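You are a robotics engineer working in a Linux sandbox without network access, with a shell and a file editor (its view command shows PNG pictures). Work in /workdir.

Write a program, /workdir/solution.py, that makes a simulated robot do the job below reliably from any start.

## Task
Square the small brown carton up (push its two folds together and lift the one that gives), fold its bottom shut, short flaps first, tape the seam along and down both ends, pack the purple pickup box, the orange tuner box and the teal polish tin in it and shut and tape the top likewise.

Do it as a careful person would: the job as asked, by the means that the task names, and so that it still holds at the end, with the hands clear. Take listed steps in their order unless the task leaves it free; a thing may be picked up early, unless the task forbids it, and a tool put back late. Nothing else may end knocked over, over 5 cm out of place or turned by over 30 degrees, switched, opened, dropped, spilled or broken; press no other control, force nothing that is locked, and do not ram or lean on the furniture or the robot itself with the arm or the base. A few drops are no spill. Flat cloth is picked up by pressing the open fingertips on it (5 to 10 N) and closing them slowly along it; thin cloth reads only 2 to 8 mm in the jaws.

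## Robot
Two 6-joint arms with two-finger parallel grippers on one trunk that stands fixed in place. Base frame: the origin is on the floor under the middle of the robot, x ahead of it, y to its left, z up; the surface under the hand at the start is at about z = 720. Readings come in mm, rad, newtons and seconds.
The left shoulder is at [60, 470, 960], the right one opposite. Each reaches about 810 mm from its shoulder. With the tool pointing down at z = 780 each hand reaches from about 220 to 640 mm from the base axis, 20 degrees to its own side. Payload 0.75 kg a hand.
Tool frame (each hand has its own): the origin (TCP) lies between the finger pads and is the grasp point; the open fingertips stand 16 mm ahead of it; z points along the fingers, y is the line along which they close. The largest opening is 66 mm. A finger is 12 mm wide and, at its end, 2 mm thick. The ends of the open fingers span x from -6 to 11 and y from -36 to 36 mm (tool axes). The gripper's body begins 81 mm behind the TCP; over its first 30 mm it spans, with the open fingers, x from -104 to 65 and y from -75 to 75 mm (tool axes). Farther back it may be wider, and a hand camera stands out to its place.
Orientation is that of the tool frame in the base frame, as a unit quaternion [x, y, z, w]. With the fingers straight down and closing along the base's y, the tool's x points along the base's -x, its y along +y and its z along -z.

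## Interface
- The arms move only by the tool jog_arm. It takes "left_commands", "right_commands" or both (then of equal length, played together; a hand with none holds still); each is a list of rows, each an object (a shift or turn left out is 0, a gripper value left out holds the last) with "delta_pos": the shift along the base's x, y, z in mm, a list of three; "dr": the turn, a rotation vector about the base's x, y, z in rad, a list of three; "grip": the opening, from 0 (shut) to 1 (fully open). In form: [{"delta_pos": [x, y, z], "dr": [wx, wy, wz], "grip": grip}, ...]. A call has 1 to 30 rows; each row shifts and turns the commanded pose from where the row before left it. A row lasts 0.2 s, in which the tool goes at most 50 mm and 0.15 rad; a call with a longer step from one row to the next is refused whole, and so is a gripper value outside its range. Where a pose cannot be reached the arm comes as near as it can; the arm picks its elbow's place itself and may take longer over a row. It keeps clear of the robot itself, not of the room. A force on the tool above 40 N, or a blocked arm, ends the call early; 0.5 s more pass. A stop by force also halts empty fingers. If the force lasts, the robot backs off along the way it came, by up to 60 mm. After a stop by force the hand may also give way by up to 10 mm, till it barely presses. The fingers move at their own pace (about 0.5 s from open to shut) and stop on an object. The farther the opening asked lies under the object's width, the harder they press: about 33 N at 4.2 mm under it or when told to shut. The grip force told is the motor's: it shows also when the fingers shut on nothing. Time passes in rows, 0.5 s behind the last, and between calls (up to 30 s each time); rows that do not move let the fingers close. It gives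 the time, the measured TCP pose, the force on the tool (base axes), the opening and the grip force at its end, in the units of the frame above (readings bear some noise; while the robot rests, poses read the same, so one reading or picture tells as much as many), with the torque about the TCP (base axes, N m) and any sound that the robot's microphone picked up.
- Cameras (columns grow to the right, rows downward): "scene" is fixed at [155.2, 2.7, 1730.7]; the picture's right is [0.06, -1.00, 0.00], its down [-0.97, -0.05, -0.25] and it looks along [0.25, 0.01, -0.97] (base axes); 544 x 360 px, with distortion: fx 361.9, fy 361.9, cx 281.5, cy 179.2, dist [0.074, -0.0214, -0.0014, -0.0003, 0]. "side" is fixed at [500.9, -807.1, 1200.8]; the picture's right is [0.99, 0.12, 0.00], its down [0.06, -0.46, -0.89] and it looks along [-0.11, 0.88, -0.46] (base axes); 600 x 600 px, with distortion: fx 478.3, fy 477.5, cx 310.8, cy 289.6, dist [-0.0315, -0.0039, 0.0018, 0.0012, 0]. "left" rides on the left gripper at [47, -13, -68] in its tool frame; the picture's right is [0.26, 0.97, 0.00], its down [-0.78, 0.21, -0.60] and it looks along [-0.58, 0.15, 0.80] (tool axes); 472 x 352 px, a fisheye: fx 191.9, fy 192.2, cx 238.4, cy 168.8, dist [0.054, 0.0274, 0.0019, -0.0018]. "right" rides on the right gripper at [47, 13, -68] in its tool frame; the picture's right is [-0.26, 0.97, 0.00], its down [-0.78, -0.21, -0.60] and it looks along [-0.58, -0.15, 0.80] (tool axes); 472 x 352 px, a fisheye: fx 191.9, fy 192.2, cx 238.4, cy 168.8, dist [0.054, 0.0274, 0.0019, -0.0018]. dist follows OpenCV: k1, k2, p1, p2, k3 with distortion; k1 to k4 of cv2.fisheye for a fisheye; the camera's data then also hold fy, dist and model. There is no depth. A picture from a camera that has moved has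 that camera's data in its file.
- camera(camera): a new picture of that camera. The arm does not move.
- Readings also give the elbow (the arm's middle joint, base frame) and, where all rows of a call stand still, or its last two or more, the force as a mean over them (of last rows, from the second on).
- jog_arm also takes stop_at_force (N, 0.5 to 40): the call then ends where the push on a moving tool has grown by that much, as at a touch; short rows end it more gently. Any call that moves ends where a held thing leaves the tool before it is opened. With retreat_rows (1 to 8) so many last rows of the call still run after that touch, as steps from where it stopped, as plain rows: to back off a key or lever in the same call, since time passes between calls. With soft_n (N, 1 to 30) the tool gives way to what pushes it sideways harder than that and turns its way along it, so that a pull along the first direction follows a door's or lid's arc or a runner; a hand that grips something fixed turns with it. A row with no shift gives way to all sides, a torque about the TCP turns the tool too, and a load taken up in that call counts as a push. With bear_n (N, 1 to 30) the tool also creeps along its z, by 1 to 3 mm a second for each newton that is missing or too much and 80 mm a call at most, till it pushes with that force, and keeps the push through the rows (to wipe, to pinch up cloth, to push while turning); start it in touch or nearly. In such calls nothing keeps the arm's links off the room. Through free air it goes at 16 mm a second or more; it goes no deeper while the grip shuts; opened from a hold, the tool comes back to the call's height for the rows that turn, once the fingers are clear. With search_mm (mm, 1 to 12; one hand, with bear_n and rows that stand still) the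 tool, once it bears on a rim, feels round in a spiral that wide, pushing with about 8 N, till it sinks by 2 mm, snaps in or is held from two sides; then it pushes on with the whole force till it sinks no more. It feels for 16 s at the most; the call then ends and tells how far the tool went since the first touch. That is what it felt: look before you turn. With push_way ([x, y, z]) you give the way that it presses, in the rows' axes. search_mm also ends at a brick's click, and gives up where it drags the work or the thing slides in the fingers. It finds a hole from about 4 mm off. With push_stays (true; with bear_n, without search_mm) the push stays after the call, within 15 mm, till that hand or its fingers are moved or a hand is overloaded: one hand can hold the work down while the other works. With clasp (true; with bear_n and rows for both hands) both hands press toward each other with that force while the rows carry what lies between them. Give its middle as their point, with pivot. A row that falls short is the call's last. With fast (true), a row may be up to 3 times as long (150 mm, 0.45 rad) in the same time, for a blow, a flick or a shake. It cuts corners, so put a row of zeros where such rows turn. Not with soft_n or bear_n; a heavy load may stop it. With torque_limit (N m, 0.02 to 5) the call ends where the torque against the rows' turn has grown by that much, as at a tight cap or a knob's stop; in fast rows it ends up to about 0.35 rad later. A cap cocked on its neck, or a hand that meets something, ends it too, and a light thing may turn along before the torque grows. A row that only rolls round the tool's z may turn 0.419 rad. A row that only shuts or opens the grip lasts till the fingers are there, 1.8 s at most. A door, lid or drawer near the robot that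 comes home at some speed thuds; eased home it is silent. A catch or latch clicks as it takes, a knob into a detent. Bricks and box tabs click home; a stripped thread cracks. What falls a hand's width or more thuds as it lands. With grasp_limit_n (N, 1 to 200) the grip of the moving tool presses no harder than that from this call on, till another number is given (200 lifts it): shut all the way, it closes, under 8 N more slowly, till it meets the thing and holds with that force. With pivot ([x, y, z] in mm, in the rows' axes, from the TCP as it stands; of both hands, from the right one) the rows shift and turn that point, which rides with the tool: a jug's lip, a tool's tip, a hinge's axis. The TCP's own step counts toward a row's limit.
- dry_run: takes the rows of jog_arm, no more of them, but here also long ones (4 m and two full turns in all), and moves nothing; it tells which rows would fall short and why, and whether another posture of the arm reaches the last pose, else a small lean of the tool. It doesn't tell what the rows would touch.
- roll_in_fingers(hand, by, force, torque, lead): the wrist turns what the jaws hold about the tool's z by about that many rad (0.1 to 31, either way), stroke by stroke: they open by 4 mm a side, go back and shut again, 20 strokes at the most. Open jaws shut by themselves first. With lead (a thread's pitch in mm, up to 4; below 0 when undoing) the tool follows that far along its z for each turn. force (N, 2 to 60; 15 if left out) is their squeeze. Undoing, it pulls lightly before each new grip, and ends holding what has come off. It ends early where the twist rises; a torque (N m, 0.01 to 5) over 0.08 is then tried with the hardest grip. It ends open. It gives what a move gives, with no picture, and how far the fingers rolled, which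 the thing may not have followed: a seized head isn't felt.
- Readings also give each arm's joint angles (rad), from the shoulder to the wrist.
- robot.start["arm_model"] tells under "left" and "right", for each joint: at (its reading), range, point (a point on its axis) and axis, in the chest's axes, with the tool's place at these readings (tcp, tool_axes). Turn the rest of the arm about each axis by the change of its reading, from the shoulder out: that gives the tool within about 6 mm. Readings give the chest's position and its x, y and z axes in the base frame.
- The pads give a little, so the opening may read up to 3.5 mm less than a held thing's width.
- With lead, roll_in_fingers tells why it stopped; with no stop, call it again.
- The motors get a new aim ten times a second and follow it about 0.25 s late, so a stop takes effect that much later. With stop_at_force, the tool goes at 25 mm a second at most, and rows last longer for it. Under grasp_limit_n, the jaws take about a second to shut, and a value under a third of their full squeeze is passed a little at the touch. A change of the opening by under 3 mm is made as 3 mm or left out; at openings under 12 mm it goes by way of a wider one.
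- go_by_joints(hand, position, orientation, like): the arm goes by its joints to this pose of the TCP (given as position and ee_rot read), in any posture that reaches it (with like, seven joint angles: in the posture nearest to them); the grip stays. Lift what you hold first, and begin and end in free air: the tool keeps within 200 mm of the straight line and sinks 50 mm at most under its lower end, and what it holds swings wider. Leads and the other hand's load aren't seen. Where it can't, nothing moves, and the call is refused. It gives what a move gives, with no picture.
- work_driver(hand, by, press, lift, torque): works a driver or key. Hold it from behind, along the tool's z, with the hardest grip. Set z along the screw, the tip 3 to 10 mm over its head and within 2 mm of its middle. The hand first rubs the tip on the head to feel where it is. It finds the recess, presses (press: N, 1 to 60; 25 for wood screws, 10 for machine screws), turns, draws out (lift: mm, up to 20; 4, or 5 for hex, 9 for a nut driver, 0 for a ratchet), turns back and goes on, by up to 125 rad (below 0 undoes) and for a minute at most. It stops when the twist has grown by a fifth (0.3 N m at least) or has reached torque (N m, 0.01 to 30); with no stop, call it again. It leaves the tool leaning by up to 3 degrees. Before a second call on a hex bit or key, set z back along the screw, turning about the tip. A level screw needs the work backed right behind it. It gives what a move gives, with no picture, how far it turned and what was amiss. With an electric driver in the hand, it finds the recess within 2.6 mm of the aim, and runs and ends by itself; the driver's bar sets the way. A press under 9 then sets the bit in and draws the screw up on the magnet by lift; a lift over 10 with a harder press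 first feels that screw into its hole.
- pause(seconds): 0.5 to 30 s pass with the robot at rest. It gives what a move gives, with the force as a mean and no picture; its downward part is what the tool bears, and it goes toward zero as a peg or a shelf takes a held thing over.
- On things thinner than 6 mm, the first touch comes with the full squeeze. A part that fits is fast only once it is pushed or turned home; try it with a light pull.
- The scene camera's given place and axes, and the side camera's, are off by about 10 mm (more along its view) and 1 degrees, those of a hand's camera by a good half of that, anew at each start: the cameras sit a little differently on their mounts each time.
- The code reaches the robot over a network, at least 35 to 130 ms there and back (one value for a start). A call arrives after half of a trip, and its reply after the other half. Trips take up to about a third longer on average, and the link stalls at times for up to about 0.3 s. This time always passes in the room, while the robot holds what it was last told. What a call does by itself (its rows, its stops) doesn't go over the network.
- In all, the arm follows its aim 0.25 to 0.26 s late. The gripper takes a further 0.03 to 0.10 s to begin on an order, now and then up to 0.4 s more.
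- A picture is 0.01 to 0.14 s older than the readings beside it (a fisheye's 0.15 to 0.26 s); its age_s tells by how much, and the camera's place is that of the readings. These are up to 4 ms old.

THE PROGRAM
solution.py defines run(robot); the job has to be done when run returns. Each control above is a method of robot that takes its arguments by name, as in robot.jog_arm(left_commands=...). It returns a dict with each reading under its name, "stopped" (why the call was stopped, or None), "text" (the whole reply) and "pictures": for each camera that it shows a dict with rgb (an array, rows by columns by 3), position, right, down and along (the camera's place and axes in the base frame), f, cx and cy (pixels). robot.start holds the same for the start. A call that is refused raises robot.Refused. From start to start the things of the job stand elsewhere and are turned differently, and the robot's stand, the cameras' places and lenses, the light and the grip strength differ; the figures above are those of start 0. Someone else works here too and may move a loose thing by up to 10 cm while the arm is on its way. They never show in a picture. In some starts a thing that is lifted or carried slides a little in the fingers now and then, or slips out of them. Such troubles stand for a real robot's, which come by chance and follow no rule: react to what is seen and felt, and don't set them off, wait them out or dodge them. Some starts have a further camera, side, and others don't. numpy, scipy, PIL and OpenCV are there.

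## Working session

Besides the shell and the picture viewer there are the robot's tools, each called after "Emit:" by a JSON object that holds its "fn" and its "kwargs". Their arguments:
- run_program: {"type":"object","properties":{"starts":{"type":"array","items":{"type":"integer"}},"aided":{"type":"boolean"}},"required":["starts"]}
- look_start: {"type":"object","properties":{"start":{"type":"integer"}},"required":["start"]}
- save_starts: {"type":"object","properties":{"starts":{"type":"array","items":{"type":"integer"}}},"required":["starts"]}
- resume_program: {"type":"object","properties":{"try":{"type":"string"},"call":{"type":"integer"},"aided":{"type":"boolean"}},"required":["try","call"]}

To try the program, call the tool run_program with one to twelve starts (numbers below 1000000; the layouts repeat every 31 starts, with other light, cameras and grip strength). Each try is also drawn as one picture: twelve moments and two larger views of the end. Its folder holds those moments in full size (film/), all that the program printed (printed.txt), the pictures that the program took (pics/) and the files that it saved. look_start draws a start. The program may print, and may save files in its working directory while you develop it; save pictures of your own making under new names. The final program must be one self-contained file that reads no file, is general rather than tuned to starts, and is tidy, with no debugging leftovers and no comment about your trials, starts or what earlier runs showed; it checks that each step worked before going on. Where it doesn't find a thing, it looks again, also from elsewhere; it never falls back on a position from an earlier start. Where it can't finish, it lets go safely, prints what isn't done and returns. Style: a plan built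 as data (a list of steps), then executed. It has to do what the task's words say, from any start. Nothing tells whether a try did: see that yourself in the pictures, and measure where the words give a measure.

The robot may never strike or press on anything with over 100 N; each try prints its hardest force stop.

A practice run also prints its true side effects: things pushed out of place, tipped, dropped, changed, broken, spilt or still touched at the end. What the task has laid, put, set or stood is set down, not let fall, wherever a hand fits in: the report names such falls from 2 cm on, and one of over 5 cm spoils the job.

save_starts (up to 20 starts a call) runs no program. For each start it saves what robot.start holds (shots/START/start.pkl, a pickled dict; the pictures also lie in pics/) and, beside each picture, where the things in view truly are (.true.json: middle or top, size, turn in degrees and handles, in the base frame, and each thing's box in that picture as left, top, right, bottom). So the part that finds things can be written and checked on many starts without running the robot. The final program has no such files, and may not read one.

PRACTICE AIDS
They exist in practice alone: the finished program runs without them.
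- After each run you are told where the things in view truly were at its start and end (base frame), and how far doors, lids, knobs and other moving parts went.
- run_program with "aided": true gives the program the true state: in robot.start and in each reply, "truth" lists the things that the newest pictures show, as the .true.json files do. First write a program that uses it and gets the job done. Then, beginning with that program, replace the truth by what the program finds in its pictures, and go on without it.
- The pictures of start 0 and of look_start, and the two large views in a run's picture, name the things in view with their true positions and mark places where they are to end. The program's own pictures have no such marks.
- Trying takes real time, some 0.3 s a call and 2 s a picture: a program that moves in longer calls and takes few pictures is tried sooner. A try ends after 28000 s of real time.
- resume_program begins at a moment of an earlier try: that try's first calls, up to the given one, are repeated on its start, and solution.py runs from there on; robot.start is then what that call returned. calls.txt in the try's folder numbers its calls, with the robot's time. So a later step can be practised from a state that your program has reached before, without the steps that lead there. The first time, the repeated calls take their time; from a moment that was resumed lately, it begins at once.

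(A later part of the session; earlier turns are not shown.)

```bash
cd /workdir; cat src/i_tape.py; diff bak_src_083/b_arm.py src/b_arm.py; diff bak_src_083/f_job.py src/f_job.py
```

```text
# ---------------------------------------------------------------------------------------------------------------------
# Taping. The gun runs from the right end to the left one, held from the near side.
# ---------------------------------------------------------------------------------------------------------------------
TAPING = (388, -148, -49)
PITCH, LIFTED, SEAT = 40, 27, -4.5
ON_TOP, ON_END = 11.5, LONG / 2 + CARD + 12

# Stages of the roller: along the seam, above the flaps, the gun's lean ahead, the push ahead and down, and how far it
# is aimed to the far side to make up for the gun's twisting in the jaws.
READY = [(-190, 50, -10), (-150, 22, -15), (-140, -56, -15, 0, 0, -3)]
FIRST_END = [(-ON_END, -56, -15, 4, 0, -1), (-ON_END, -56, -15, 8, 0, 2), (-ON_END, -4, -15, 8, 0, 6)]
FIRST_CORNER = [(-ON_END, -4, -14, 0, 0, 0), (-135, 24, -14)]
FIRST_HALF = [(-60, ON_TOP, 0, 1, 8, 5), (-12, ON_TOP, 0, 1, 8, 5), (-12, ON_TOP, 0, 0, 8, 4)]
SECOND_HALF = [(40, ON_TOP, 10, 1, 8, 2), (70, ON_TOP, 28, 2, 8, 2), (88, ON_TOP, 45, 1, 7, 3), (108, ON_TOP, 53, 1, 7, 4)]
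SECOND_CORNER = [(120, 13, 53, 0, 1, 5), (144, 8, 53, 0, 0, 2)]
SECOND_END = [(ON_END, -16, 54, -4, 0, 3), (ON_END, -16, 54, -8, 0, 7), (ON_END, -35, 54, -8, 1, 11), (ON_END, -62, 48, -8, 1, 13)]
CUT = [(ON_END, -62, 41, -7, 0, 12), (ON_END, -61, 34, -7, 0, 12), (ON_END + 3, -60, 26, -6, 0, 10)]


def held_gun(pitch):
    """The gun in the tool's axes, pitched so far toward the fingertips."""
    axes = np.column_stack([vec(cosd(pitch), 0, sind(pitch)), -Y, vec(sind(pitch), 0, -cosd(pitch))])
    return Gun(-axes @ Gun.GRIP, axes)


def twisted(held, R, force):
    """The held gun as it prises the jaws apart under its weight and a push of the roller."""
    moment = np.cross(held.point(*Gun.ROLL), R.T @ -Z * held.weight) + np.cross(held.point(*Gun.ROLLER), R.T @ -force)
    angle = np.sign(moment[2]) * np.interp(abs(moment[2]), (0, 300, 600, 1100, 2000), (0, 1.5, 8, 15, 18))
    return held.moved(np.r_[np.zeros(3), held.axes[2] * angle - Y * abs(angle) / 6])


def rolling(carton, held, along, height, lean, ahead=0, down=0, aside=0):
    travel = -carton.axes[:, 0]
    u, w = -Z * cosd(lean) - travel * sind(lean), Z * sind(lean) - travel * cosd(lean)
    axes, force = np.column_stack([u, w, np.cross(u, w)]), travel * ahead - Z * down
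    gun = twisted(held, axes @ held.axes.T, force)
    point = carton.middle + Z * (LONG_HINGE + CARD / 2 + height) + travel * along + np.cross(travel, Z) * aside
    return Pose.touching(point, axes @ gun.axes.T, gun.point(*Gun.ROLLER), None, force)


def lifting(gun, pitch, twist, draw=0):
    """The hand's way down to the handle, and up with it while the roller's end stays on the table, drawn so far back."""
    def raised(steep):
        axes = flat @ turn(Y, steep)
        shift = (flat - axes) @ vec(199, 0, -21) - flat[:, 0] * np.interp(steep, (0, 24), (0, draw))
        return Pose(gun.point(*Gun.GRIP) + shift, axes @ held_gun(min(steep, pitch)).axes.T)

    flat = turn(Z, twist) @ gun.axes
    return [replace(raised(0) + Z * 110, gap=52), *map(raised, np.linspace(0, pitch + LIFTED, 7))]


def carrying(low, ready, held, sense):
    """From the gun's home to the carton, keeping it so steep that it does not pivot in the fingers."""
    before, after = (azimuth(pose.R @ held.axes[:, 2]) for pose in (low, ready))
    whole, hub = (after - before) % 360 - 360 * (sense < 0), ready.p - vec(0, 70, 0)
    start = low + Z * 80
    return [replace(start.turned(Z, whole * share, start.p), p=start.p + (hub - start.p) * (share, share, share ** 0.5))
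            for share in np.linspace(0, 1, 7)] + [ready]


def fetching(job, gun, held, twist, draw, sense):
    lift = lifting(gun, 90 - np.degrees(np.arccos(held.axes[2, 0])), twist, draw)
    return lift, carrying(lift[-1], rolling(job.carton, held, *READY[0]), held, sense)


def best_fetch(job, gun, held, limit=16):
    """The twist of the hand against the handle, how far it draws the gun back, and the sense in which the wrist then rolls."""
    def cost(choice):
        path = sum(fetching(job, gun, held, *choice), [])
        room = job.right.track(in_step({job.right: path}, 200, 50)[job.right], False)[1]
        return lack(room, 0.09) + abs(choice[0]) / 30 + choice[1] / 300

    return min(product(range(-limit, limit + 1, 2), (0, 30, 60, 90), (1, -1)), key=cost)


def holding_down(carton, along, aside, stance, gap):
    """The left hand's way onto the shut flaps, so far along the seam and toward the far side."""
    travel = -carton.axes[:, 0]
    point = carton.middle + Z * (LONG_HINGE + CARD / 2) + travel * along + np.cross(travel, Z) * aside
    pose = Pose.touching(point, aim(carton.yaw + stance[0], *stance[1:]), TIP_LOW, gap)
    return [pose + Z * (25 if aside else 62), replace(pose, force=-Z * 6), replace(pose, force=-Z * 18)]


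def gun_below(job):
    """A last look at the lying gun, from just above its handle."""
    before = job.things['gun']
    if not job.spot_in(job.views(job.right, fixed=()), 'gun', before, before.middle, 40) or norm(job.things['gun'].middle - before.middle) > 22:
        raise Trouble('the gun has moved')
    return job.things['gun']


def grip_handle(job, grip, force):
    """Grasp the lying gun. If someone else has moved it, it now belongs where it lies."""
    if job.gun_left and norm(job.things['gun'].middle - job.gun_left.middle) > 25:
        job.gun_home = job.things['gun']
    job.gun_left = None
    job.settle({job.right: grip + Z * 8}, speed=70)
    job.feel(job.right, grip + -Z * 5)
    job.move({job.right: grip}, speed=20)
    job.grasp(job.right, 'gun', 14, 30, force)


def take_gun(job):
    """Lift the handle in a light grip till the gun has its pitch, then hold it fast and bring it to the carton."""
    hand, held, gun = job.right, held_gun(PITCH), job.things['gun']
    twist, draw, sense = best_fetch(job, gun, held)
    job.reach(hand, sum(fetching(job, gun, held, twist, draw, sense), []), 'gun')
    twist += gun.yaw - gun_below(job).yaw
    (_, grip, *lift), carry = fetching(job, job.things['gun'], held, twist, draw, sense)
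    grip_handle(job, grip, 15)
    rg(job, 'grasped %s %s/%s' % (twist, sense, draw))
    hand.held = held
    job.settle({hand: lift}, speed=60, spin=15)
    rg(job, 'raised')
    job.grasp(hand, 'gun', 14, 30)
    job.move({hand: carry}, spin=30)
    rg(job, 'ready')


def put_gun_back(job):
    hand, travel = job.right, -job.carton.axes[:, 0]
    (above, flat, *lift, raised), carry = fetching(job, job.gun_home, hand.held, *best_fetch(job, job.gun_home, hand.held, 20))
    over = carry[-1] + travel * ((hand.goal.point(hand.held.point(*Gun.ROLLER)) - carry[-1].point()) @ travel)
    nearest = min(range(len(carry)), key=lambda k: norm(turn_between(carry[k].R, hand.goal.R)))
    way = [over + Z * 35, carry[-1] + Z * 35] * (nearest >= len(carry) - 2) + carry[nearest::-1]
    job.move({hand: [*way, raised + Z * 10]}, spin=30)
    job.settle({hand: raised + Z * 3}, speed=30)
    rg(job, 'over home')
    job.grip({hand: 0}, grasp_limit_n=15)
    job.move({hand: lift[::-1]}, speed=50, spin=14)
    hand.held = None
    job.settle({hand: flat + Z * 3}, speed=25)
    rg(job, 'down')
    job.let_go(hand, 52)
    job.things['gun'] = job.gun_home
    job.move({hand: above}, speed=90)


def slide_gun(job, goal):
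    """Take the lying gun by its handle and slide it to the goal, turned as nearly like it as the wrist allows."""
    def sliding(gun, twists):
        return [*lifting(gun, 0, twists[0])[:2], lifting(goal, 0, twists[1])[1]]

    hand, gun = job.right, job.things['gun']
    twists = min(product(range(-16, 17, 8), repeat=2),
                 key=lambda twists: job.effort({hand: sliding(gun, twists)}, 'gun') + np.abs(twists).sum() / 50)
    job.reach(hand, sliding(gun, twists), 'gun')
    _, grip, end = sliding(gun_below(job), twists)
    grip_handle(job, grip, 200)
    job.settle({hand: end}, speed=40, spin=12)
    rg(job, 'slid')
    job.let_go(hand, 52)
    job.things['gun'] = goal
    job.shift({hand: Z * 110}, speed=90)
    job.find_again('gun')


def straighten_gun(job):
    """Slide the gun to where it was taken from, if it has come down elsewhere."""
    for _ in range(3):
        gun, home = job.things['gun'], job.gun_home
        if norm(gun.middle - home.middle) < 34 and abs(wrap(gun.yaw - home.yaw)) < 24:
            job.gun_left = gun
            return
        slide_gun(job, home)
    raise Trouble('the gun does not slide into its place')


def follow_gun(job):
    """See with the right hand's own camera how the gun has shifted in its jaws."""
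    hand, (view,) = job.right, job.views(job.right, fixed=())
    gun = before = twisted(hand.held, hand.at.R, np.zeros(3)).carried(hand.at)
    for _ in range(3):
        gun, clear = on_handle(gun, view)
    job.noted('gun', gun, Fit(0, clear, 0, 0, 0))
    if clear > 1.5 and norm(gun.point(*Gun.ROLLER) - before.point(*Gun.ROLLER)) < 45:
        shift, turned = gun.point(*Gun.GRIP) - before.point(*Gun.GRIP), turn_between(before.axes, gun.axes)
        hand.held = hand.held.moved(np.r_[shift @ before.axes, turned @ before.axes])


def look_at_gun(job, seat=0):
    """See how far the gun has slid and pitched in the right hand. Across the handle the jaws seat it."""
    hand, views = job.right, job.views(job.left, fixed=['scene'])
    views[1].leave_out(job.carton.faces()[:4].reshape(-1, 3), 2)
    (slid, _, sunk, pitched, _), share = tinted(twisted(hand.held, hand.at.R, np.zeros(3)).carried(hand.at), views)
    if share < 0.5:
        raise Trouble('the gun does not sit in the hand as it should')
    hand.held = hand.held.moved([slid, seat, sunk, 0, pitched, 0])
    job.noted('gun', twisted(hand.held, hand.at.R, np.zeros(3)).carried(hand.at), Fit(0, share, 0, 0, 0))


def hold_down(job, along, aside, stances, gap, stages):
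    """Press the left fingers on the flaps, clear of the right hand and the gun at the stages."""
    left, right = job.hands
    busy = right.track([rolling(job.carton, right.held, *stage) for stage in stages], False)[0]
    boxes = job.obstacles('carton') + [box for q in busy for box in right.boxes(q)]
    stance = min(stances, key=lambda stance: round(strain(left, holding_down(job.carton, along, aside, stance, gap), boxes)[0], 1))
    job.reach(left, holding_down(job.carton, along, aside, stance, gap), 'carton')
    above, *press = holding_down(job.carton if aside else job.check('carton', left), along, aside, stance, gap)
    job.settle({left: above})
    job.move({left: press}, speed=35)
    sh(job, 'held %s' % (stance,), left)
    job.things['carton'] = job.carton.bent(90, 90, 90, 90)


def roll(job, stages, speed=30, move=Job.move):
    """Take the roller through the stages, with the gun leaning a little less where the arm would be stretched straight."""
    hand = job.right
    for along, height, lean, *push in stages:
        poses = [rolling(job.carton, hand.held, along, height, lean - less, *push) for less in range(6)]
        move(job, {hand: next((pose for pose in poses if hand.span(pose) < 586), poses[-1])}, speed=speed, spin=14)
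        rg(job, (along, height, lean, *push))
        if abs(hand.miss @ job.carton.axes[:, 0]) > 34:
            raise Trouble('the roller is not where it should be on the carton')


def land_on_first_end(job):
    roll(job, READY[2:], 60, Job.settle)
    return FIRST_END


def land_on_top(job):
    """Set the roller down just beyond the first edge; farther on, if it drops off the edge. The stages from there on."""
    for along in (-85, -72, -60):
        roll(job, [(along, 24, -6, 0, 0, 2)], move=Job.settle)
        roll(job, [(along, ON_TOP, -6, 0, 6, 3)])
        if job.right.miss[2] > -5:
            return FIRST_HALF
        roll(job, FIRST_CORNER[-1:])
    raise Trouble('the roller does not come to rest on the flaps')


def land_on_second_end(job):
    """Bring the roller against the second end just under the edge; lower, if it rides up. The stages from there on."""
    for height in (-16, -25, -34):
        roll(job, [(144, height, 53, 0, 0, -1)], move=Job.settle)
        roll(job, [(ON_END - 4, height, 54, 0, 0, 1), (ON_END, height, 54, -3, 0, 3)])
        if job.right.miss @ job.carton.axes[:, 0] < 12:
            return [(stage[0], min(stage[1], height), *stage[2:]) for stage in SECOND_END]
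        roll(job, SECOND_CORNER[-1:])
    raise Trouble('the roller does not come to rest on the end')


def lay(job, land, retreat):
    """Land the roller and roll on, listening for the tape coming off the roll. If it stays silent, try to either side."""
    for aside in (-11, 22, -11):
        stages, job.sounds = land(job), ''
        roll(job, stages)
        if 'rip' in job.sounds:
            return
        roll(job, [retreat])
        job.right.learn(np.cross(Z, job.carton.axes[:, 0]) * aside)
    raise Trouble('the tape does not take hold')


def tape_first_half(job):
    hold_down(job, 40, 0, [(0, 42), (0, 38), (0, 47)], JAWS, FIRST_HALF[-1:])
    roll(job, READY[1:2], 80, Job.settle)
    job.check('carton', job.left)
    look_at_gun(job, SEAT)
    lay(job, land_on_first_end, (-142, -4, -15))
    roll(job, FIRST_CORNER)
    follow_gun(job)
    lay(job, land_on_top, (-14, 28, 0))


def tape_second_half(job):
    left = job.left
    job.release(left)
    job.shift({left: Z * 30 - job.carton.axes[:, 0] * 25}, speed=60)
    job.shift({left: np.cross(Z, job.carton.axes[:, 0]) * 110}, speed=90)
    hold_down(job, 10, 53, product((-45, -55, -35), (54, 48, 60), (-45, 0)), 0, FIRST_HALF[-1:] + SECOND_HALF + CUT[:1])
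    roll(job, SECOND_HALF + SECOND_CORNER)
    follow_gun(job)
    lay(job, land_on_second_end, (148, -58, 50))
    roll(job, CUT)


def lift_off(job):
    """Take the gun out and up from wherever it is at the carton, and only then the hand that holds the carton."""
    left, right = job.hands
    gun, carton = right.held.carried(right.at), job.carton
    along, aside, height = (gun.point(*Gun.ROLLER) - carton.middle - Z * LONG_HINGE) @ turn(Z, carton.yaw + 180)
    if abs(along) < 175 and abs(aside) < 70 and height < 50:
        out = along if abs(along) < 100 else np.clip(along * 2, -150, 160)
        lean = np.degrees(np.arcsin(gun.axes[:, 0] @ carton.axes[:, 0]))
        roll(job, [(out, height + 6, min(lean, 45)), (out, 60, min(lean, 20))], 70)
    job.release(left)
    job.shift({left: Z * 25})
    job.park(left)


def stripe(view, start, end, across):
    """The share of the way from start to end on which a band of strong colour, or of gloss, stands out from the card beside it."""
    def contrast(middle):
        band, beside = abs(offsets - middle) < 16, abs(offsets - middle) > 32
        colour, tone = (np.median(values[:, band], 1) - np.median(values[:, beside], 1) for values in (strength, brightness))
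        return colour + tone.clip(0)

    offsets = np.arange(-62, 63, 2.0)
    pixels = view.camera.pixel(np.linspace(start, end, 12)[:, None] + offsets[:, None] * across)
    strength, brightness = sample(view.redness + view.yellowness, pixels), sample(view.tone, pixels)
    best = max(map(contrast, range(-16, 17, 4)), key=np.mean)
    log('  stripe', view.name, (best * 100).round())
    return np.mean(best > 0.18)


def taped(job):
    """Whether tape shows along the seam and down both ends, and the flaps stay flat."""
    job.park()
    carton = job.carton
    top, along, across = carton.middle + Z * LONG_HINGE, carton.axes[:, 0], np.cross(Z, carton.axes[:, 0])
    if stripe(job.views(fixed=['scene'])[0], top - along * 96, top + along * 96, across) < 1:
        return False
    for hand in job.hands:
        job.reach(hand, [replace(from_end(carton, hand, (0, 48), -90, 70, 30), gap=JAWS)])
    views = job.views(*job.hands)
    job.look('carton', views)
    job.park()
    edges = [top - along * hand.side * (LONG / 2 + CARD) for hand in job.hands]
    shares = [stripe(view, edge - Z * 8, edge - Z * 44, across) for view, edge in zip(views[-2:], edges)]
    return min(shares) > 0.8 and job.carton.bends[carton.upper_end].min() > 78


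def tape(job):
    if taped(job):
        return
    bring(job, *TAPING)
    job.find_again('gun')
    take_gun(job)
    tape_first_half(job)
    tape_second_half(job)
    lift_off(job)
    put_gun_back(job)
    job.find_again('gun')
    job.see('carton')
    if not taped(job):
        raise Trouble('the tape does not hold the seam and both ends')
86a87
>     adrift = True  # dev
92c93
<         self.goal = self.sent = self.aim = self.lag = None
---
>         self.goal = self.sent = self.aim = self.lag = self.adrift = None
106,107c107,108
<         """Go on from where the hand stands, after a move that did not run to its end."""
<         self.goal, self.sent, self.aim, self.lag = self.at, sent or self.reading, self.joints, np.zeros(6)
---
>         """Go on from where the hand stands, after a move that did not run to its end and left its command in doubt."""
>         self.goal, self.sent, self.aim, self.lag, self.adrift = self.at, sent or self.reading, self.joints, np.zeros(6), True
134a136,139
>     def span(self, pose):
>         """How far the wrist is from the shoulder. Near its full stretch of 606 mm the arm grows slack."""
>         return norm(pose.back(WRIST).p - self.shoulder)
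> 
242c247
<                     hand.sent = hand.reading
---
>                     hand.sent, hand.adrift = hand.reading, True
249c254
<                 elif reply['stopped'] or f'{hand.name} hand out of reach' in reply['text']:
---
>                 elif f'{hand.name} hand out of reach' in reply['text']:
256a262,264
>             if reply['stopped']:
>                 for hand in self.hands:
>                     hand.halt()
324a333,347
>     def by_joints(self, hand, joints):
>         """Leave the way to the robot, after which the commanded pose is known exactly. False if it finds none."""
>         told = joints - hand.zero_error
>         pose = hand.pose(told)
>         try:
>             reply = self.call('go_by_joints', hand=hand.name, position=pose.p.tolist(),
>                               orientation=Rotation.from_matrix(pose.R).as_quat().tolist(), like=np.insert(told, 2, 0).tolist())
>         except self.robot.Refused:
>             return False
>         hand.halt(None if reply['stopped'] else pose)
>         if reply['stopped']:
>             raise Trouble(reply['stopped'])
>         hand.adrift = False
>         return True
> 
337,348c360,362
<             told = legs[1][-1] - hand.zero_error
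<             try:
<                 reply = self.call('go_by_joints', hand=hand.name, position=hand.pose(told).p.tolist(),
<                                   orientation=Rotation.from_matrix(hand.pose(told).R).as_quat().tolist(),
<                                   like=np.insert(told, 2, 0).tolist())
<             except self.robot.Refused:
<                 continue
<             hand.halt(None if reply['stopped'] else hand.pose(told))
<             if reply['stopped']:
<                 raise Trouble(reply['stopped'])
<             self.move({hand: back}, speed, 40)
<             return
---
>             if self.by_joints(hand, legs[1][-1]):
>                 self.move({hand: back}, speed, 40)
>                 return
63a64
>     calibrated, gun_astray = True, False  # dev
67c68,69
<         self.things, self.leaflet, self.gun_home, self.gun_left = {}, [], None, None
---
>         self.things, self.leaflet, self.calibrated = {}, [], False
>         self.gun_home, self.gun_left, self.gun_astray = None, None, False
86a89,92
>     def go(self, hand, joints, gap=JAWS):
>         """Go through free air to the joint angles, round the carton rather than between its flaps."""
>         self.swing(hand, joints, self.obstacles() + [thing.hull() for thing in self.resting() if isinstance(thing, Carton)], gap)
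> 
90c96,98
<                 self.swing(hand, posture(hand, PARK), self.obstacles(), JAWS)
---
>                 self.go(hand, posture(hand, PARK))
>             if hand.adrift:
>                 self.by_joints(hand, posture(hand, PARK))
97c105
<         self.swing(hand, q, self.obstacles(), poses[0].gap)
---
>         self.go(hand, q, poses[0].gap)
121c129
<         seen = result.match > (0.4 if name == 'carton' else 0.3) and result.count > 12
---
>         seen = result.match > (0.4 if name == 'carton' and self.calibrated else 0.3) and result.count > 12
146c154
<         """Look for a thing that lies flat: from above, failing that from the side and with the hands, and then farther round."""
---
>         """Look for a thing that lies flat: with the hands parked, then from elsewhere, and at last farther round."""
148,149c156,157
<             yield from self.views()
<             yield from self.views(self.right if name == 'gun' else self.left, fixed=())
---
>             self.park()
>             yield self.views(self.right if name == 'gun' else self.left)
152,153c160,161
<                 self.swing(hand, posture(hand, row), self.obstacles(), JAWS)
<                 yield from self.views(hand, fixed=())
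---
>                 self.go(hand, posture(hand, row))
>                 yield self.views(hand, fixed=())
156,157c164,165
<         for view in all_views():
<             if self.spot_in(view, name, thing, around, radius):
---
>         for views in all_views():
>             if self.spot_in(views, name, thing, around, radius):
159,160c167,168
<             tried.append(view)
<         if not any(self.spot_in(view, name, thing, around, 2.5 * radius) for view in tried):
---
>             tried.append(views)
>         if not any(self.spot_in(views, name, thing, around, 2.5 * radius) for views in tried):
165d172
<         self.park()
171,172c178,179
<         self.park()
<         self.look(name, self.views(*[self.right] * (name == 'gun')))
---
>             self.park()
>             self.look(name, self.views(self.left))
175,176c182,185
<     def spot_in(self, view, name, thing, around, radius):
<         usable = view.usable.copy()
---
>     def masked(self, view, name):
>         """The view without the other things, which might be taken for the named one."""
>         view = copy(view)
>         view.usable = view.usable.copy()
179,182c188,193
<         found, view.usable = spot(thing, view, around, radius), usable
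<         if found:
<             self.things[name] = found
<         return bool(found)
---
>         return view
> 
>     def spot_in(self, views, name, thing, around, radius):
>         """Whether the thing shows by its colours in any of the views from above, and then by its edges in all of them."""
>         guesses = [guess for view in views if view.name != 'side' for guess in spot(thing, self.masked(view, name), around, radius)]
>         return bool(guesses) and self.look(name, views, guesses)
192,193c203
<               *((name, thing, vec(420, 200, 0), 330) for name, thing in goods().items()),
<               ('gun', Gun(vec(0, 0, TABLE + 29), np.eye(3)), vec(400, -480, 0), 240)]
---
>               *((name, thing, vec(420, 200, 0), 330) for name, thing in goods().items())]
195c205
<         if not job.spot_in(fixed[0], name, *search):
---
>         if not job.spot_in(fixed[:1], name, *search):
201c211
<             job.swing(hand, posture(hand, row), job.obstacles(), JAWS)
---
>             job.go(hand, posture(hand, row))
209a220
>     job.calibrated = True
211c222
<     for name, *search in wanted[:-1]:
---
>     for name, *search in wanted:
213,216c224,226
<             if not job.spot_in(views[0], name, *search):
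<                 job.find(name, *search)
<             job.look(name, views)
<     job.gun_home = job.gun_left = job.find_again('gun')
---
>             job.find(name, *search)
>     job.find('gun', Gun(vec(0, 0, TABLE + 29), np.eye(3)), vec(420, -470, 0), 240)
>     job.gun_home = job.gun_left = job.things['gun']
```

```bash
cd /workdir; cat src/g_square.py src/y_plan.py
```

```text
# ---------------------------------------------------------------------------------------------------------------------
# Squaring the carton up and standing it on end
# ---------------------------------------------------------------------------------------------------------------------
WORK = (385, -135, -57)
PUSH, DIP = 18, 48
OPENING = [(8, PUSH), (14, PUSH), (20, 15), (30, 10), (38, 7), *((angle, 5) for angle in range(45, 121, 5)), (125, 6), (131, 7)]


def squeezing(fold, way, angle, widest, push):
    """Both hands at the folds of the lying carton, which stands open by the angle and has been open by the widest."""
    share, rise = np.interp(widest, (40, 100), (0, 1)), 0.75 * max(0, angle - 90)
    hinge = at_height(fold, TABLE) + way * (LONG + 45 * share)
    hang = Z * np.interp(angle, (45, 70), (0, 10))
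    near = hinge + hang / 2 - LONG * (way * cosd(rise) - Z * sind(rise))
    far = hinge + hang + Z * 2 + SHORT * (way * cosd(angle - rise) + Z * sind(angle - rise))
    force = unit(far - near) * push
    backstop = aim(azimuth(way), np.interp(widest, (40, 75, 125), (18, 40, 44)))
    lifter = aim(azimuth(-way), np.interp(angle, (45, 90, 125), (24, 56, 66)))
    return (Pose.touching(near - way * 12 + Z * min(4, 20 * share), backstop, TIP_LOW, 40,
                          force * 0.75 - Z * 14 * (widest <= 40 and push > 0)),
            Pose.touching(far, lifter, TIP_HIGH, 40, -force))


def opening_paths(job, carton):
    way = carton.axes[:, 0]
    fold = carton.at(-1, -1) - way * 9
    first = squeezing(fold, way, carton.shear, carton.shear, 0)
    stages = [squeezing(fold, way, angle, angle, push) for angle, push in ((2, PUSH), (40, 7), (75, 5), (100, 5), (131, 7))]
    return job.both([(first[0] + Z * 60, first[1] + (way * 18 + Z * 60)), *stages, squeezing(fold, way, 60, 131, 0)])


def raising(job, carton):
    """The right hand's way to a pinch on the lying carton's short bottom flap, and on with it till it stands."""
    out, goal = carton.axes[:, 2], standing_carton(*job.work, BOTTOM).moved([0, 0, 180])
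    x, z = out * sind(DIP) - carton.slant * cosd(DIP), -out * cosd(DIP) - carton.slant * sind(DIP)
    pinch = Pose(carton.hinge(RIGHT, BOTTOM)[0] + out * (FLAP - 22) - carton.slant * 12, np.column_stack([x, np.cross(z, x), z]), 40)
    whole = turn_between(carton.axes, goal.axes)
    stages = [replace(carton, middle=carton.middle + Z * 60)] + [
        replace(carton, middle=at_height(carton.middle + (goal.middle - carton.middle) * share, TABLE + 185),
                axes=rotation(whole * share) @ carton.axes) for share in np.linspace(0, 1, 7)[1:]]
    return [pinch + (Z * 40 - z * 66), pinch.back(60), pinch] + [carton.holding(pinch, stage) for stage in [*stages, goal]]


def opening_effort(job, carton):
    tube = carton.moved([*carton.axes[:2, 0] * 36, 0]).sheared(82)
    return (job.effort(opening_paths(job, carton), 'carton') + job.effort({job.right: raising(job, tube)}, 'carton') / 2
            + lack(room_for(carton, job.obstacles('carton')), 25) + lack(room_for(tube, [PLATE, *job.obstacles('carton')]), 25))


def dragging(job, carton, goal):
    """The cost and the poses of pressing on the flat carton and sliding it to the goal. A turn takes both hands."""
    def paths(bearing):
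        off_axis = bearing - whole / 2 - carton.yaw
        reach = 1 / max(abs(cosd(off_axis)) / 155, abs(sind(off_axis)) / 102)
        spokes = {job.left: (0, reach, 12), job.right: (180, 100, 10)} if abs(whole) > 1 else {job.right: (94, 0, 0)}
        poses = {hand: [] for hand in spokes}
        for share, (hand, (offset, radius, tilt)) in product(np.linspace(0, 1, 5), spokes.items()):
            spoke = bearing + offset + whole * (share - 0.5)
            point = at_height(carton.middle + (goal.middle - carton.middle) * share + heading(spoke) * radius, TABLE + 9)
            poses[hand].append(Pose.touching(point, aim(spoke + 180, tilt), TIP_LOW, JAWS, -Z * (8 if radius else 13)))
        poses = {hand: [replace(path[0] + Z * 50, force=(0, 0, 0)), *path] for hand, path in poses.items()}
        return job.effort(poses, 'carton') + abs(bearing - 116) / 200, poses

    whole = wrap(goal.yaw - carton.yaw)
    return min(map(paths, (116, 102, 88)), key=lambda option: option[0])


def drag(job, goal):
    _, paths = dragging(job, job.carton, goal)
    for hand, path in paths.items():
        job.reach(hand, path, 'carton')
    job.check('carton')
    job.settle({hand: path[0] + -Z * 36 for hand, path in paths.items()})
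    for hand, path in paths.items():
        job.feel(hand, path[1])
    job.settle({hand: path[1:] for hand, path in paths.items()}, within=4, speed=45, spin=14)
    sh(job, 'slid to %s %d' % (goal.middle.round(), goal.yaw), *paths)
    job.release(*paths)
    job.shift({hand: Z * 50 for hand in paths})
    job.see('carton', goal)


def with_gun_aside(job, best_place):
    """The least cost of a piece of work and its place, after sliding the gun aside if it is in the way."""
    roomier, aside, best = copy(job), job.gun_home.moved([0, -95, 0]), best_place(job)
    roomier.things = {**job.things, 'gun': aside}
    if best[0] > 1 and best_place(roomier)[0] < best[0] - 0.6:
        slide_gun(job, aside)
        return best_place(job)
    return best


def lay_out(job):
    """Slide the flat carton to where both hands have room to square it up."""
    def placed(place, yaw):
        return job.carton.placed(vec(*place[:2], 0), yaw)

    def turning_effort(place):
        room = min(room_for(placed(place, yaw + needed * share), job.obstacles('carton')) for share in np.linspace(0, 1, 7))
        return dragging(job, placed(place, yaw), placed(place, yaw + stroke))[0] + lack(room, 20) + norm(place - here) / 400

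    def best_place(job):
        return minimise(lambda values: opening_effort(job, placed(values, values[2])),
                        range(385, 480, 30), range(-240, -90, 35), range(-100, -50, 15))

    if not job.carton.flat:
        return
    least, best = with_gun_aside(job, best_place)
    log('  best', best, round(least, 2), 'now', round(opening_effort(job, job.carton), 2))
    for slack in np.linspace(0.15, 1, 14):
        here, yaw, needed = job.carton.middle[:2], job.carton.yaw, wrap(best[2] - job.carton.yaw)
        stroke = np.clip(needed, -45, 45)
        if not job.carton.flat or opening_effort(job, job.carton) < least + slack:
            return
        cost, place = descend(lambda place: opening_effort(job, placed(place, yaw)), best[:2], (16, 16))
        if cost < least + slack - 0.05 or abs(needed) < 3:
            if norm(here - place) < 8:
                return
            drag(job, placed(place, yaw))
        elif needed == stroke and dragging(job, job.carton, placed(best, best[2]))[0] < 0.6:
            drag(job, placed(best, best[2]))
        else:
            cost, hub = minimise(turning_effort, range(300, 440, 40), range(-220, -80, 40))
            drag(job, placed(hub, yaw + stroke * (norm(here - hub) < 16 or turning_effort(here) < cost + 0.3)))
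    raise Trouble('the flat carton does not slide as it should')


def square_up(job):
    """Push the two folds together, lift the right one and bend the walls so far over that they stay open."""
    left, right = job.hands
    job.work = site(job, *WORK)
    if job.carton.shear > 62:
        return
    lay_out(job)
    for hand, path in opening_paths(job, job.carton).items():
        job.reach(hand, path, 'carton')
    carton = job.check('carton', left, right)
    way, start = carton.axes[:, 0], 2 if carton.flat else carton.shear
    fold = carton.at(-1, -1) - way * 9
    backstop, lifter = squeezing(fold, way, start, min(start, 40), 0)
    job.settle({left: backstop + Z * 11, right: lifter + (way * 18 + Z * 9)})
    job.feel(left, backstop)
    if carton.flat:
        job.feel(right, lifter + (way * 18 - Z * 1.6))
        job.move({right: lifter + way * 18}, speed=15)
        sh(job, 'down %s %s' % (left.bias, right.bias), left, right)
        for push in (0.1, 4, 11, PUSH, PUSH):
            job.move(job.both([squeezing(fold, way, 2, 2, push)]), speed=20)
            off = right.at.p - right.goal.p
            sh(job, 'ramp', left, right)
            if left.at.p[2] > left.goal.p[2] + 5 or norm(left.at.p - left.goal.p) > 20:
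                raise Trouble('the left fingers have slipped over the fold')
            right.learn(way * (off @ way))
            right.sag = right.sag - Z * np.clip(off[2] / 2, -2, 2)
    stages = [(start, 0)] * (not carton.flat) + [stage for stage in OPENING if stage[0] >= start]
    for part in (stages[:2], stages[2:5], stages[5:]):
        job.move(job.both([squeezing(fold, way, angle, angle, push) for angle, push in part]), speed=40)
        rs(job, 'th%d' % part[-1][0])
        if right.miss @ way < -24:
            raise Trouble('the right fingers have slipped over the fold')
    job.wait(9)
    job.move(job.both([squeezing(fold, way, angle, 131, max(0, angle - 70) / 18) for angle in range(125, 59, -5)]), speed=50)
    job.shift({left: Z * 6 - way * 10, right: way * 50})
    job.shift({left: Z * 150 - way * 30, right: Z * 60})
    job.things['carton'] = tube = carton.moved([*way[:2] * 36, 0]).sheared(80)
    if job.see('carton', tube, tube.sheared(55), tube.sheared(30), tube.sheared(2)).shear <= 62:
        raise Trouble('the carton has not opened')


def make_room(job):
    """Push the lying carton along by its upper flap's edge, till the hand fits between it and the robot."""
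    def room(by):
        q = hand.track(raising(job, job.carton.moved([*-out[:2] * by, 0]))[:3], False)[0]
        return hand.clearance(q, [], 40).min()

    hand = job.right
    for _ in range(3):
        out = job.carton.axes[:, 2]
        if room(0) > 9:
            return
        by = next((by for by in range(10, 130, 5) if room(by) > 18), 130)
        edge = Pose.touching(job.carton.hinge(BACK, BOTTOM)[0] + out * FLAP - Z * 14, aim(azimuth(-out), 12), TIP_HIGH, JAWS)
        above, ready, end = edge + (out * 22 + Z * 50), edge + out * 22, edge + -out * by
        job.reach(hand, [above, ready, end], 'carton')
        job.check('carton')
        job.settle({hand: ready}, speed=70)
        job.settle({hand: end}, speed=30)
        sh(job, 'nudged %d' % by, hand)
        job.move({hand: [end + out * 20, end + (out * 20 + Z * 50)]}, speed=70)
        job.see('carton', job.carton.moved([*-out[:2] * by, 0]))
    raise Trouble('the carton lies too near the robot')


def stand_up(job):
    """Pinch a bottom flap and stand the carton on its top flaps."""
    hand = job.right
    if not job.carton.lying:
        return
    make_room(job)
    job.reach(hand, raising(job, job.carton), 'carton')
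    _, before, pinch, *carry, end = raising(job, job.check('carton', hand))
    job.settle({hand: [before, pinch]}, speed=70)
    job.grasp(hand, 'flap', 0.3, 8)
    sh(job, 'pinched', hand)
    job.move({hand: carry[0]}, speed=70)
    job.settle({hand: [*carry[1:], end + Z * 12]}, speed=110, spin=28)
    sh(job, 'low', hand)
    job.move({hand: end}, speed=20)
    job.let_go(hand, 36)
    sh(job, 'down', hand)
    job.shift({hand: -end.R[:, 2] * 80}, speed=80)
    job.things['carton'] = stood = standing_carton(*job.work, BOTTOM)
    job.see('carton', *(stood.sheared(shear) for shear in (76, 64, 88)))


def cornering(carton, hand, tilt, back=0, push=0):
    """Open fingers astride an upright edge: the far left one for the left hand, the near right one for the right hand."""
    along = carton.axes[:, 0] * hand.side
    across = np.cross(along, Z)
    corner = carton.middle - along * (LONG / 2 + CARD) - across * (SHORT / 2 + CARD) + Z * (34 if carton.upper_end == TOP else -12)
    return Pose.touching(corner + unit(along + across) * (20 - back), aim(azimuth(along + across), tilt), TIP_HIGH, 40,
                         unit(along * LONG + across * SHORT) * push)


def site(job, x, y, yaw):
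    """A place for the standing carton, shifted sideways as far as the things beside it call for."""
    def cost(shift):
        return lack(room_for(standing_carton(x, y + shift, yaw, TOP), job.obstacles('carton', *goods())), 36) + abs(shift) / 120

    return x, y + min(range(-30, 61, 5), key=cost), yaw


def bring(job, *place):
    """Slide the standing carton to a place between both hands, unless it is near enough."""
    def path(carton, hand, tilt):
        stroke = np.clip(yaw - carton.yaw, -30, 30)
        stages = [carton.moved(np.r_[(x, y) - carton.middle[:2], stroke] * share) for share in (0, 0.5, 1)]
        return [cornering(carton, hand, tilt, 56) + Z * 60, cornering(carton, hand, tilt, 48), cornering(carton, hand, tilt, 3),
                *(cornering(stage, hand, tilt, 0, 4) for stage in stages), cornering(stages[-1], hand, tilt, 45)]

    x, y, yaw = site(job, *place)
    for _ in range(5):
        if norm(job.carton.middle[:2] - (x, y)) < 14 and abs(yaw - job.carton.yaw) < 4:
            return
        tilts, start = {}, job.carton
        for hand in job.hands:
            tilts[hand] = min((52, 60, 44, 36), key=lambda tilt: round(job.effort({hand: path(start, hand, tilt)}, 'carton'), 1)
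                              + max(0, 52 - tilt) / 16 * (start.upper_end == TOP))
            job.reach(hand, path(start, hand, tilts[hand]), 'carton')
        carton = job.check('carton')
        _, ready, near, *stages, back = zip(*(path(carton, hand, tilts[hand]) for hand in job.hands))
        job.settle(job.both([ready]))
        job.move(job.both([near]), speed=40)
        sh(job, 'near', *job.hands)
        job.move(job.both(stages), speed=35, spin=10)
        sh(job, 'shoved', *job.hands)
        job.release(*job.hands)
        job.move(job.both([back, [pose + Z * 60 for pose in back]]), speed=80)
        job.see('carton', carton.placed(vec(x, y, 0), carton.yaw + np.clip(yaw - carton.yaw, -30, 30)))
    raise Trouble('the carton does not slide into place')


# ---------------------------------------------------------------------------------------------------------------------
# The plan
# ---------------------------------------------------------------------------------------------------------------------
ATTEMPTS = 5
PLAN = [
    ('look round and calibrate', survey),
    ('square the carton up', square_up),
    ('stand it on end', stand_up),
    ('fold the short bottom flaps', fold_short_flaps),
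    ('fold the long bottom flaps', fold_long_flaps),
    ('tape the bottom', tape),
    ('leave the gun where it was', straighten_gun),
    ('turn the carton over', turn_over),
    ('pack the purple box', pack, 'purple box'),
    ('pack the orange box', pack, 'orange box'),
    ('pack the tin', pack, 'tin'),
    ('fold the short top flaps', fold_short_flaps),
    ('fold the long top flaps', fold_long_flaps),
    ('tape the top', tape),
    ('leave the gun where it was', straighten_gun),
]


def let_go_safely(job):
    """Put down what the hands hold, and draw them back the way their fingers point."""
    job.release(job.right)
    if job.right.holds == 'gun' and job.right.held and job.right.gap > 10:
        lift_off(job)
        put_gun_back(job)
    job.release(job.left)
    for hand in sorted(job.hands, key=lambda hand: bool(hand.held)):
        name = hand.holds
        job.gun_astray |= name == 'gun'
        if hand.held and hand.gap < 10:
            job.things[name] = hand.held.carried(hand.at).laid()
            job.let_go(hand, JAWS)
        elif hand.held:
            high = max(hand.at.p[2], CARRYING)
            job.move({hand: [replace(pose, p=at_height(pose.p, high)) for pose in (hand.at, hand.source)]}, speed=100)
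            set_down(job, hand, name, hand.source)
        elif name:
            job.let_go(hand, min(JAWS, hand.gap + 30))
        if hand.clearance(hand.joints[None], job.obstacles())[0] < 25:
            job.move({hand: [hand.goal.back(60), hand.goal.back(60) + Z * 50]}, speed=60)
        job.park(hand)


def find_carton(job):
    """Find the carton again, however far it stands open or its upper flaps are folded."""
    carton = job.carton
    job.see('carton', carton, *([carton.sheared(shear) for shear in (2, 30, 55, 80)] if carton.lying else
                                [carton.bent(long, short, long, short) for long, short in ((0, 0), (0, 54), (52, 87), (90, 90))]))


def attempt(job, what, do, *arguments):
    """Do a step, and after any trouble look afresh and try again. False if it cannot be done."""
    for number in range(ATTEMPTS):
        try:
            if number and 'carton' in job.things:
                find_carton(job)
            if job.gun_astray:
                recover_gun(job)
            do(job, *arguments)
            return True
        except Exception as trouble:
            print(f'{what}: {trouble}')
            job.noted_trouble(trouble)
        for _ in range(3):
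            try:
                let_go_safely(job)
                break
            except Exception as trouble:
                print(f'letting go: {trouble}')
    return False


def run(robot):
    job = Job(robot)
    for number, step in enumerate(PLAN):
        if not attempt(job, *step):
            print('Not done: ' + '; '.join(what for what, *_ in PLAN[number:]))
            return
    print('The carton is packed, shut and taped.')
```

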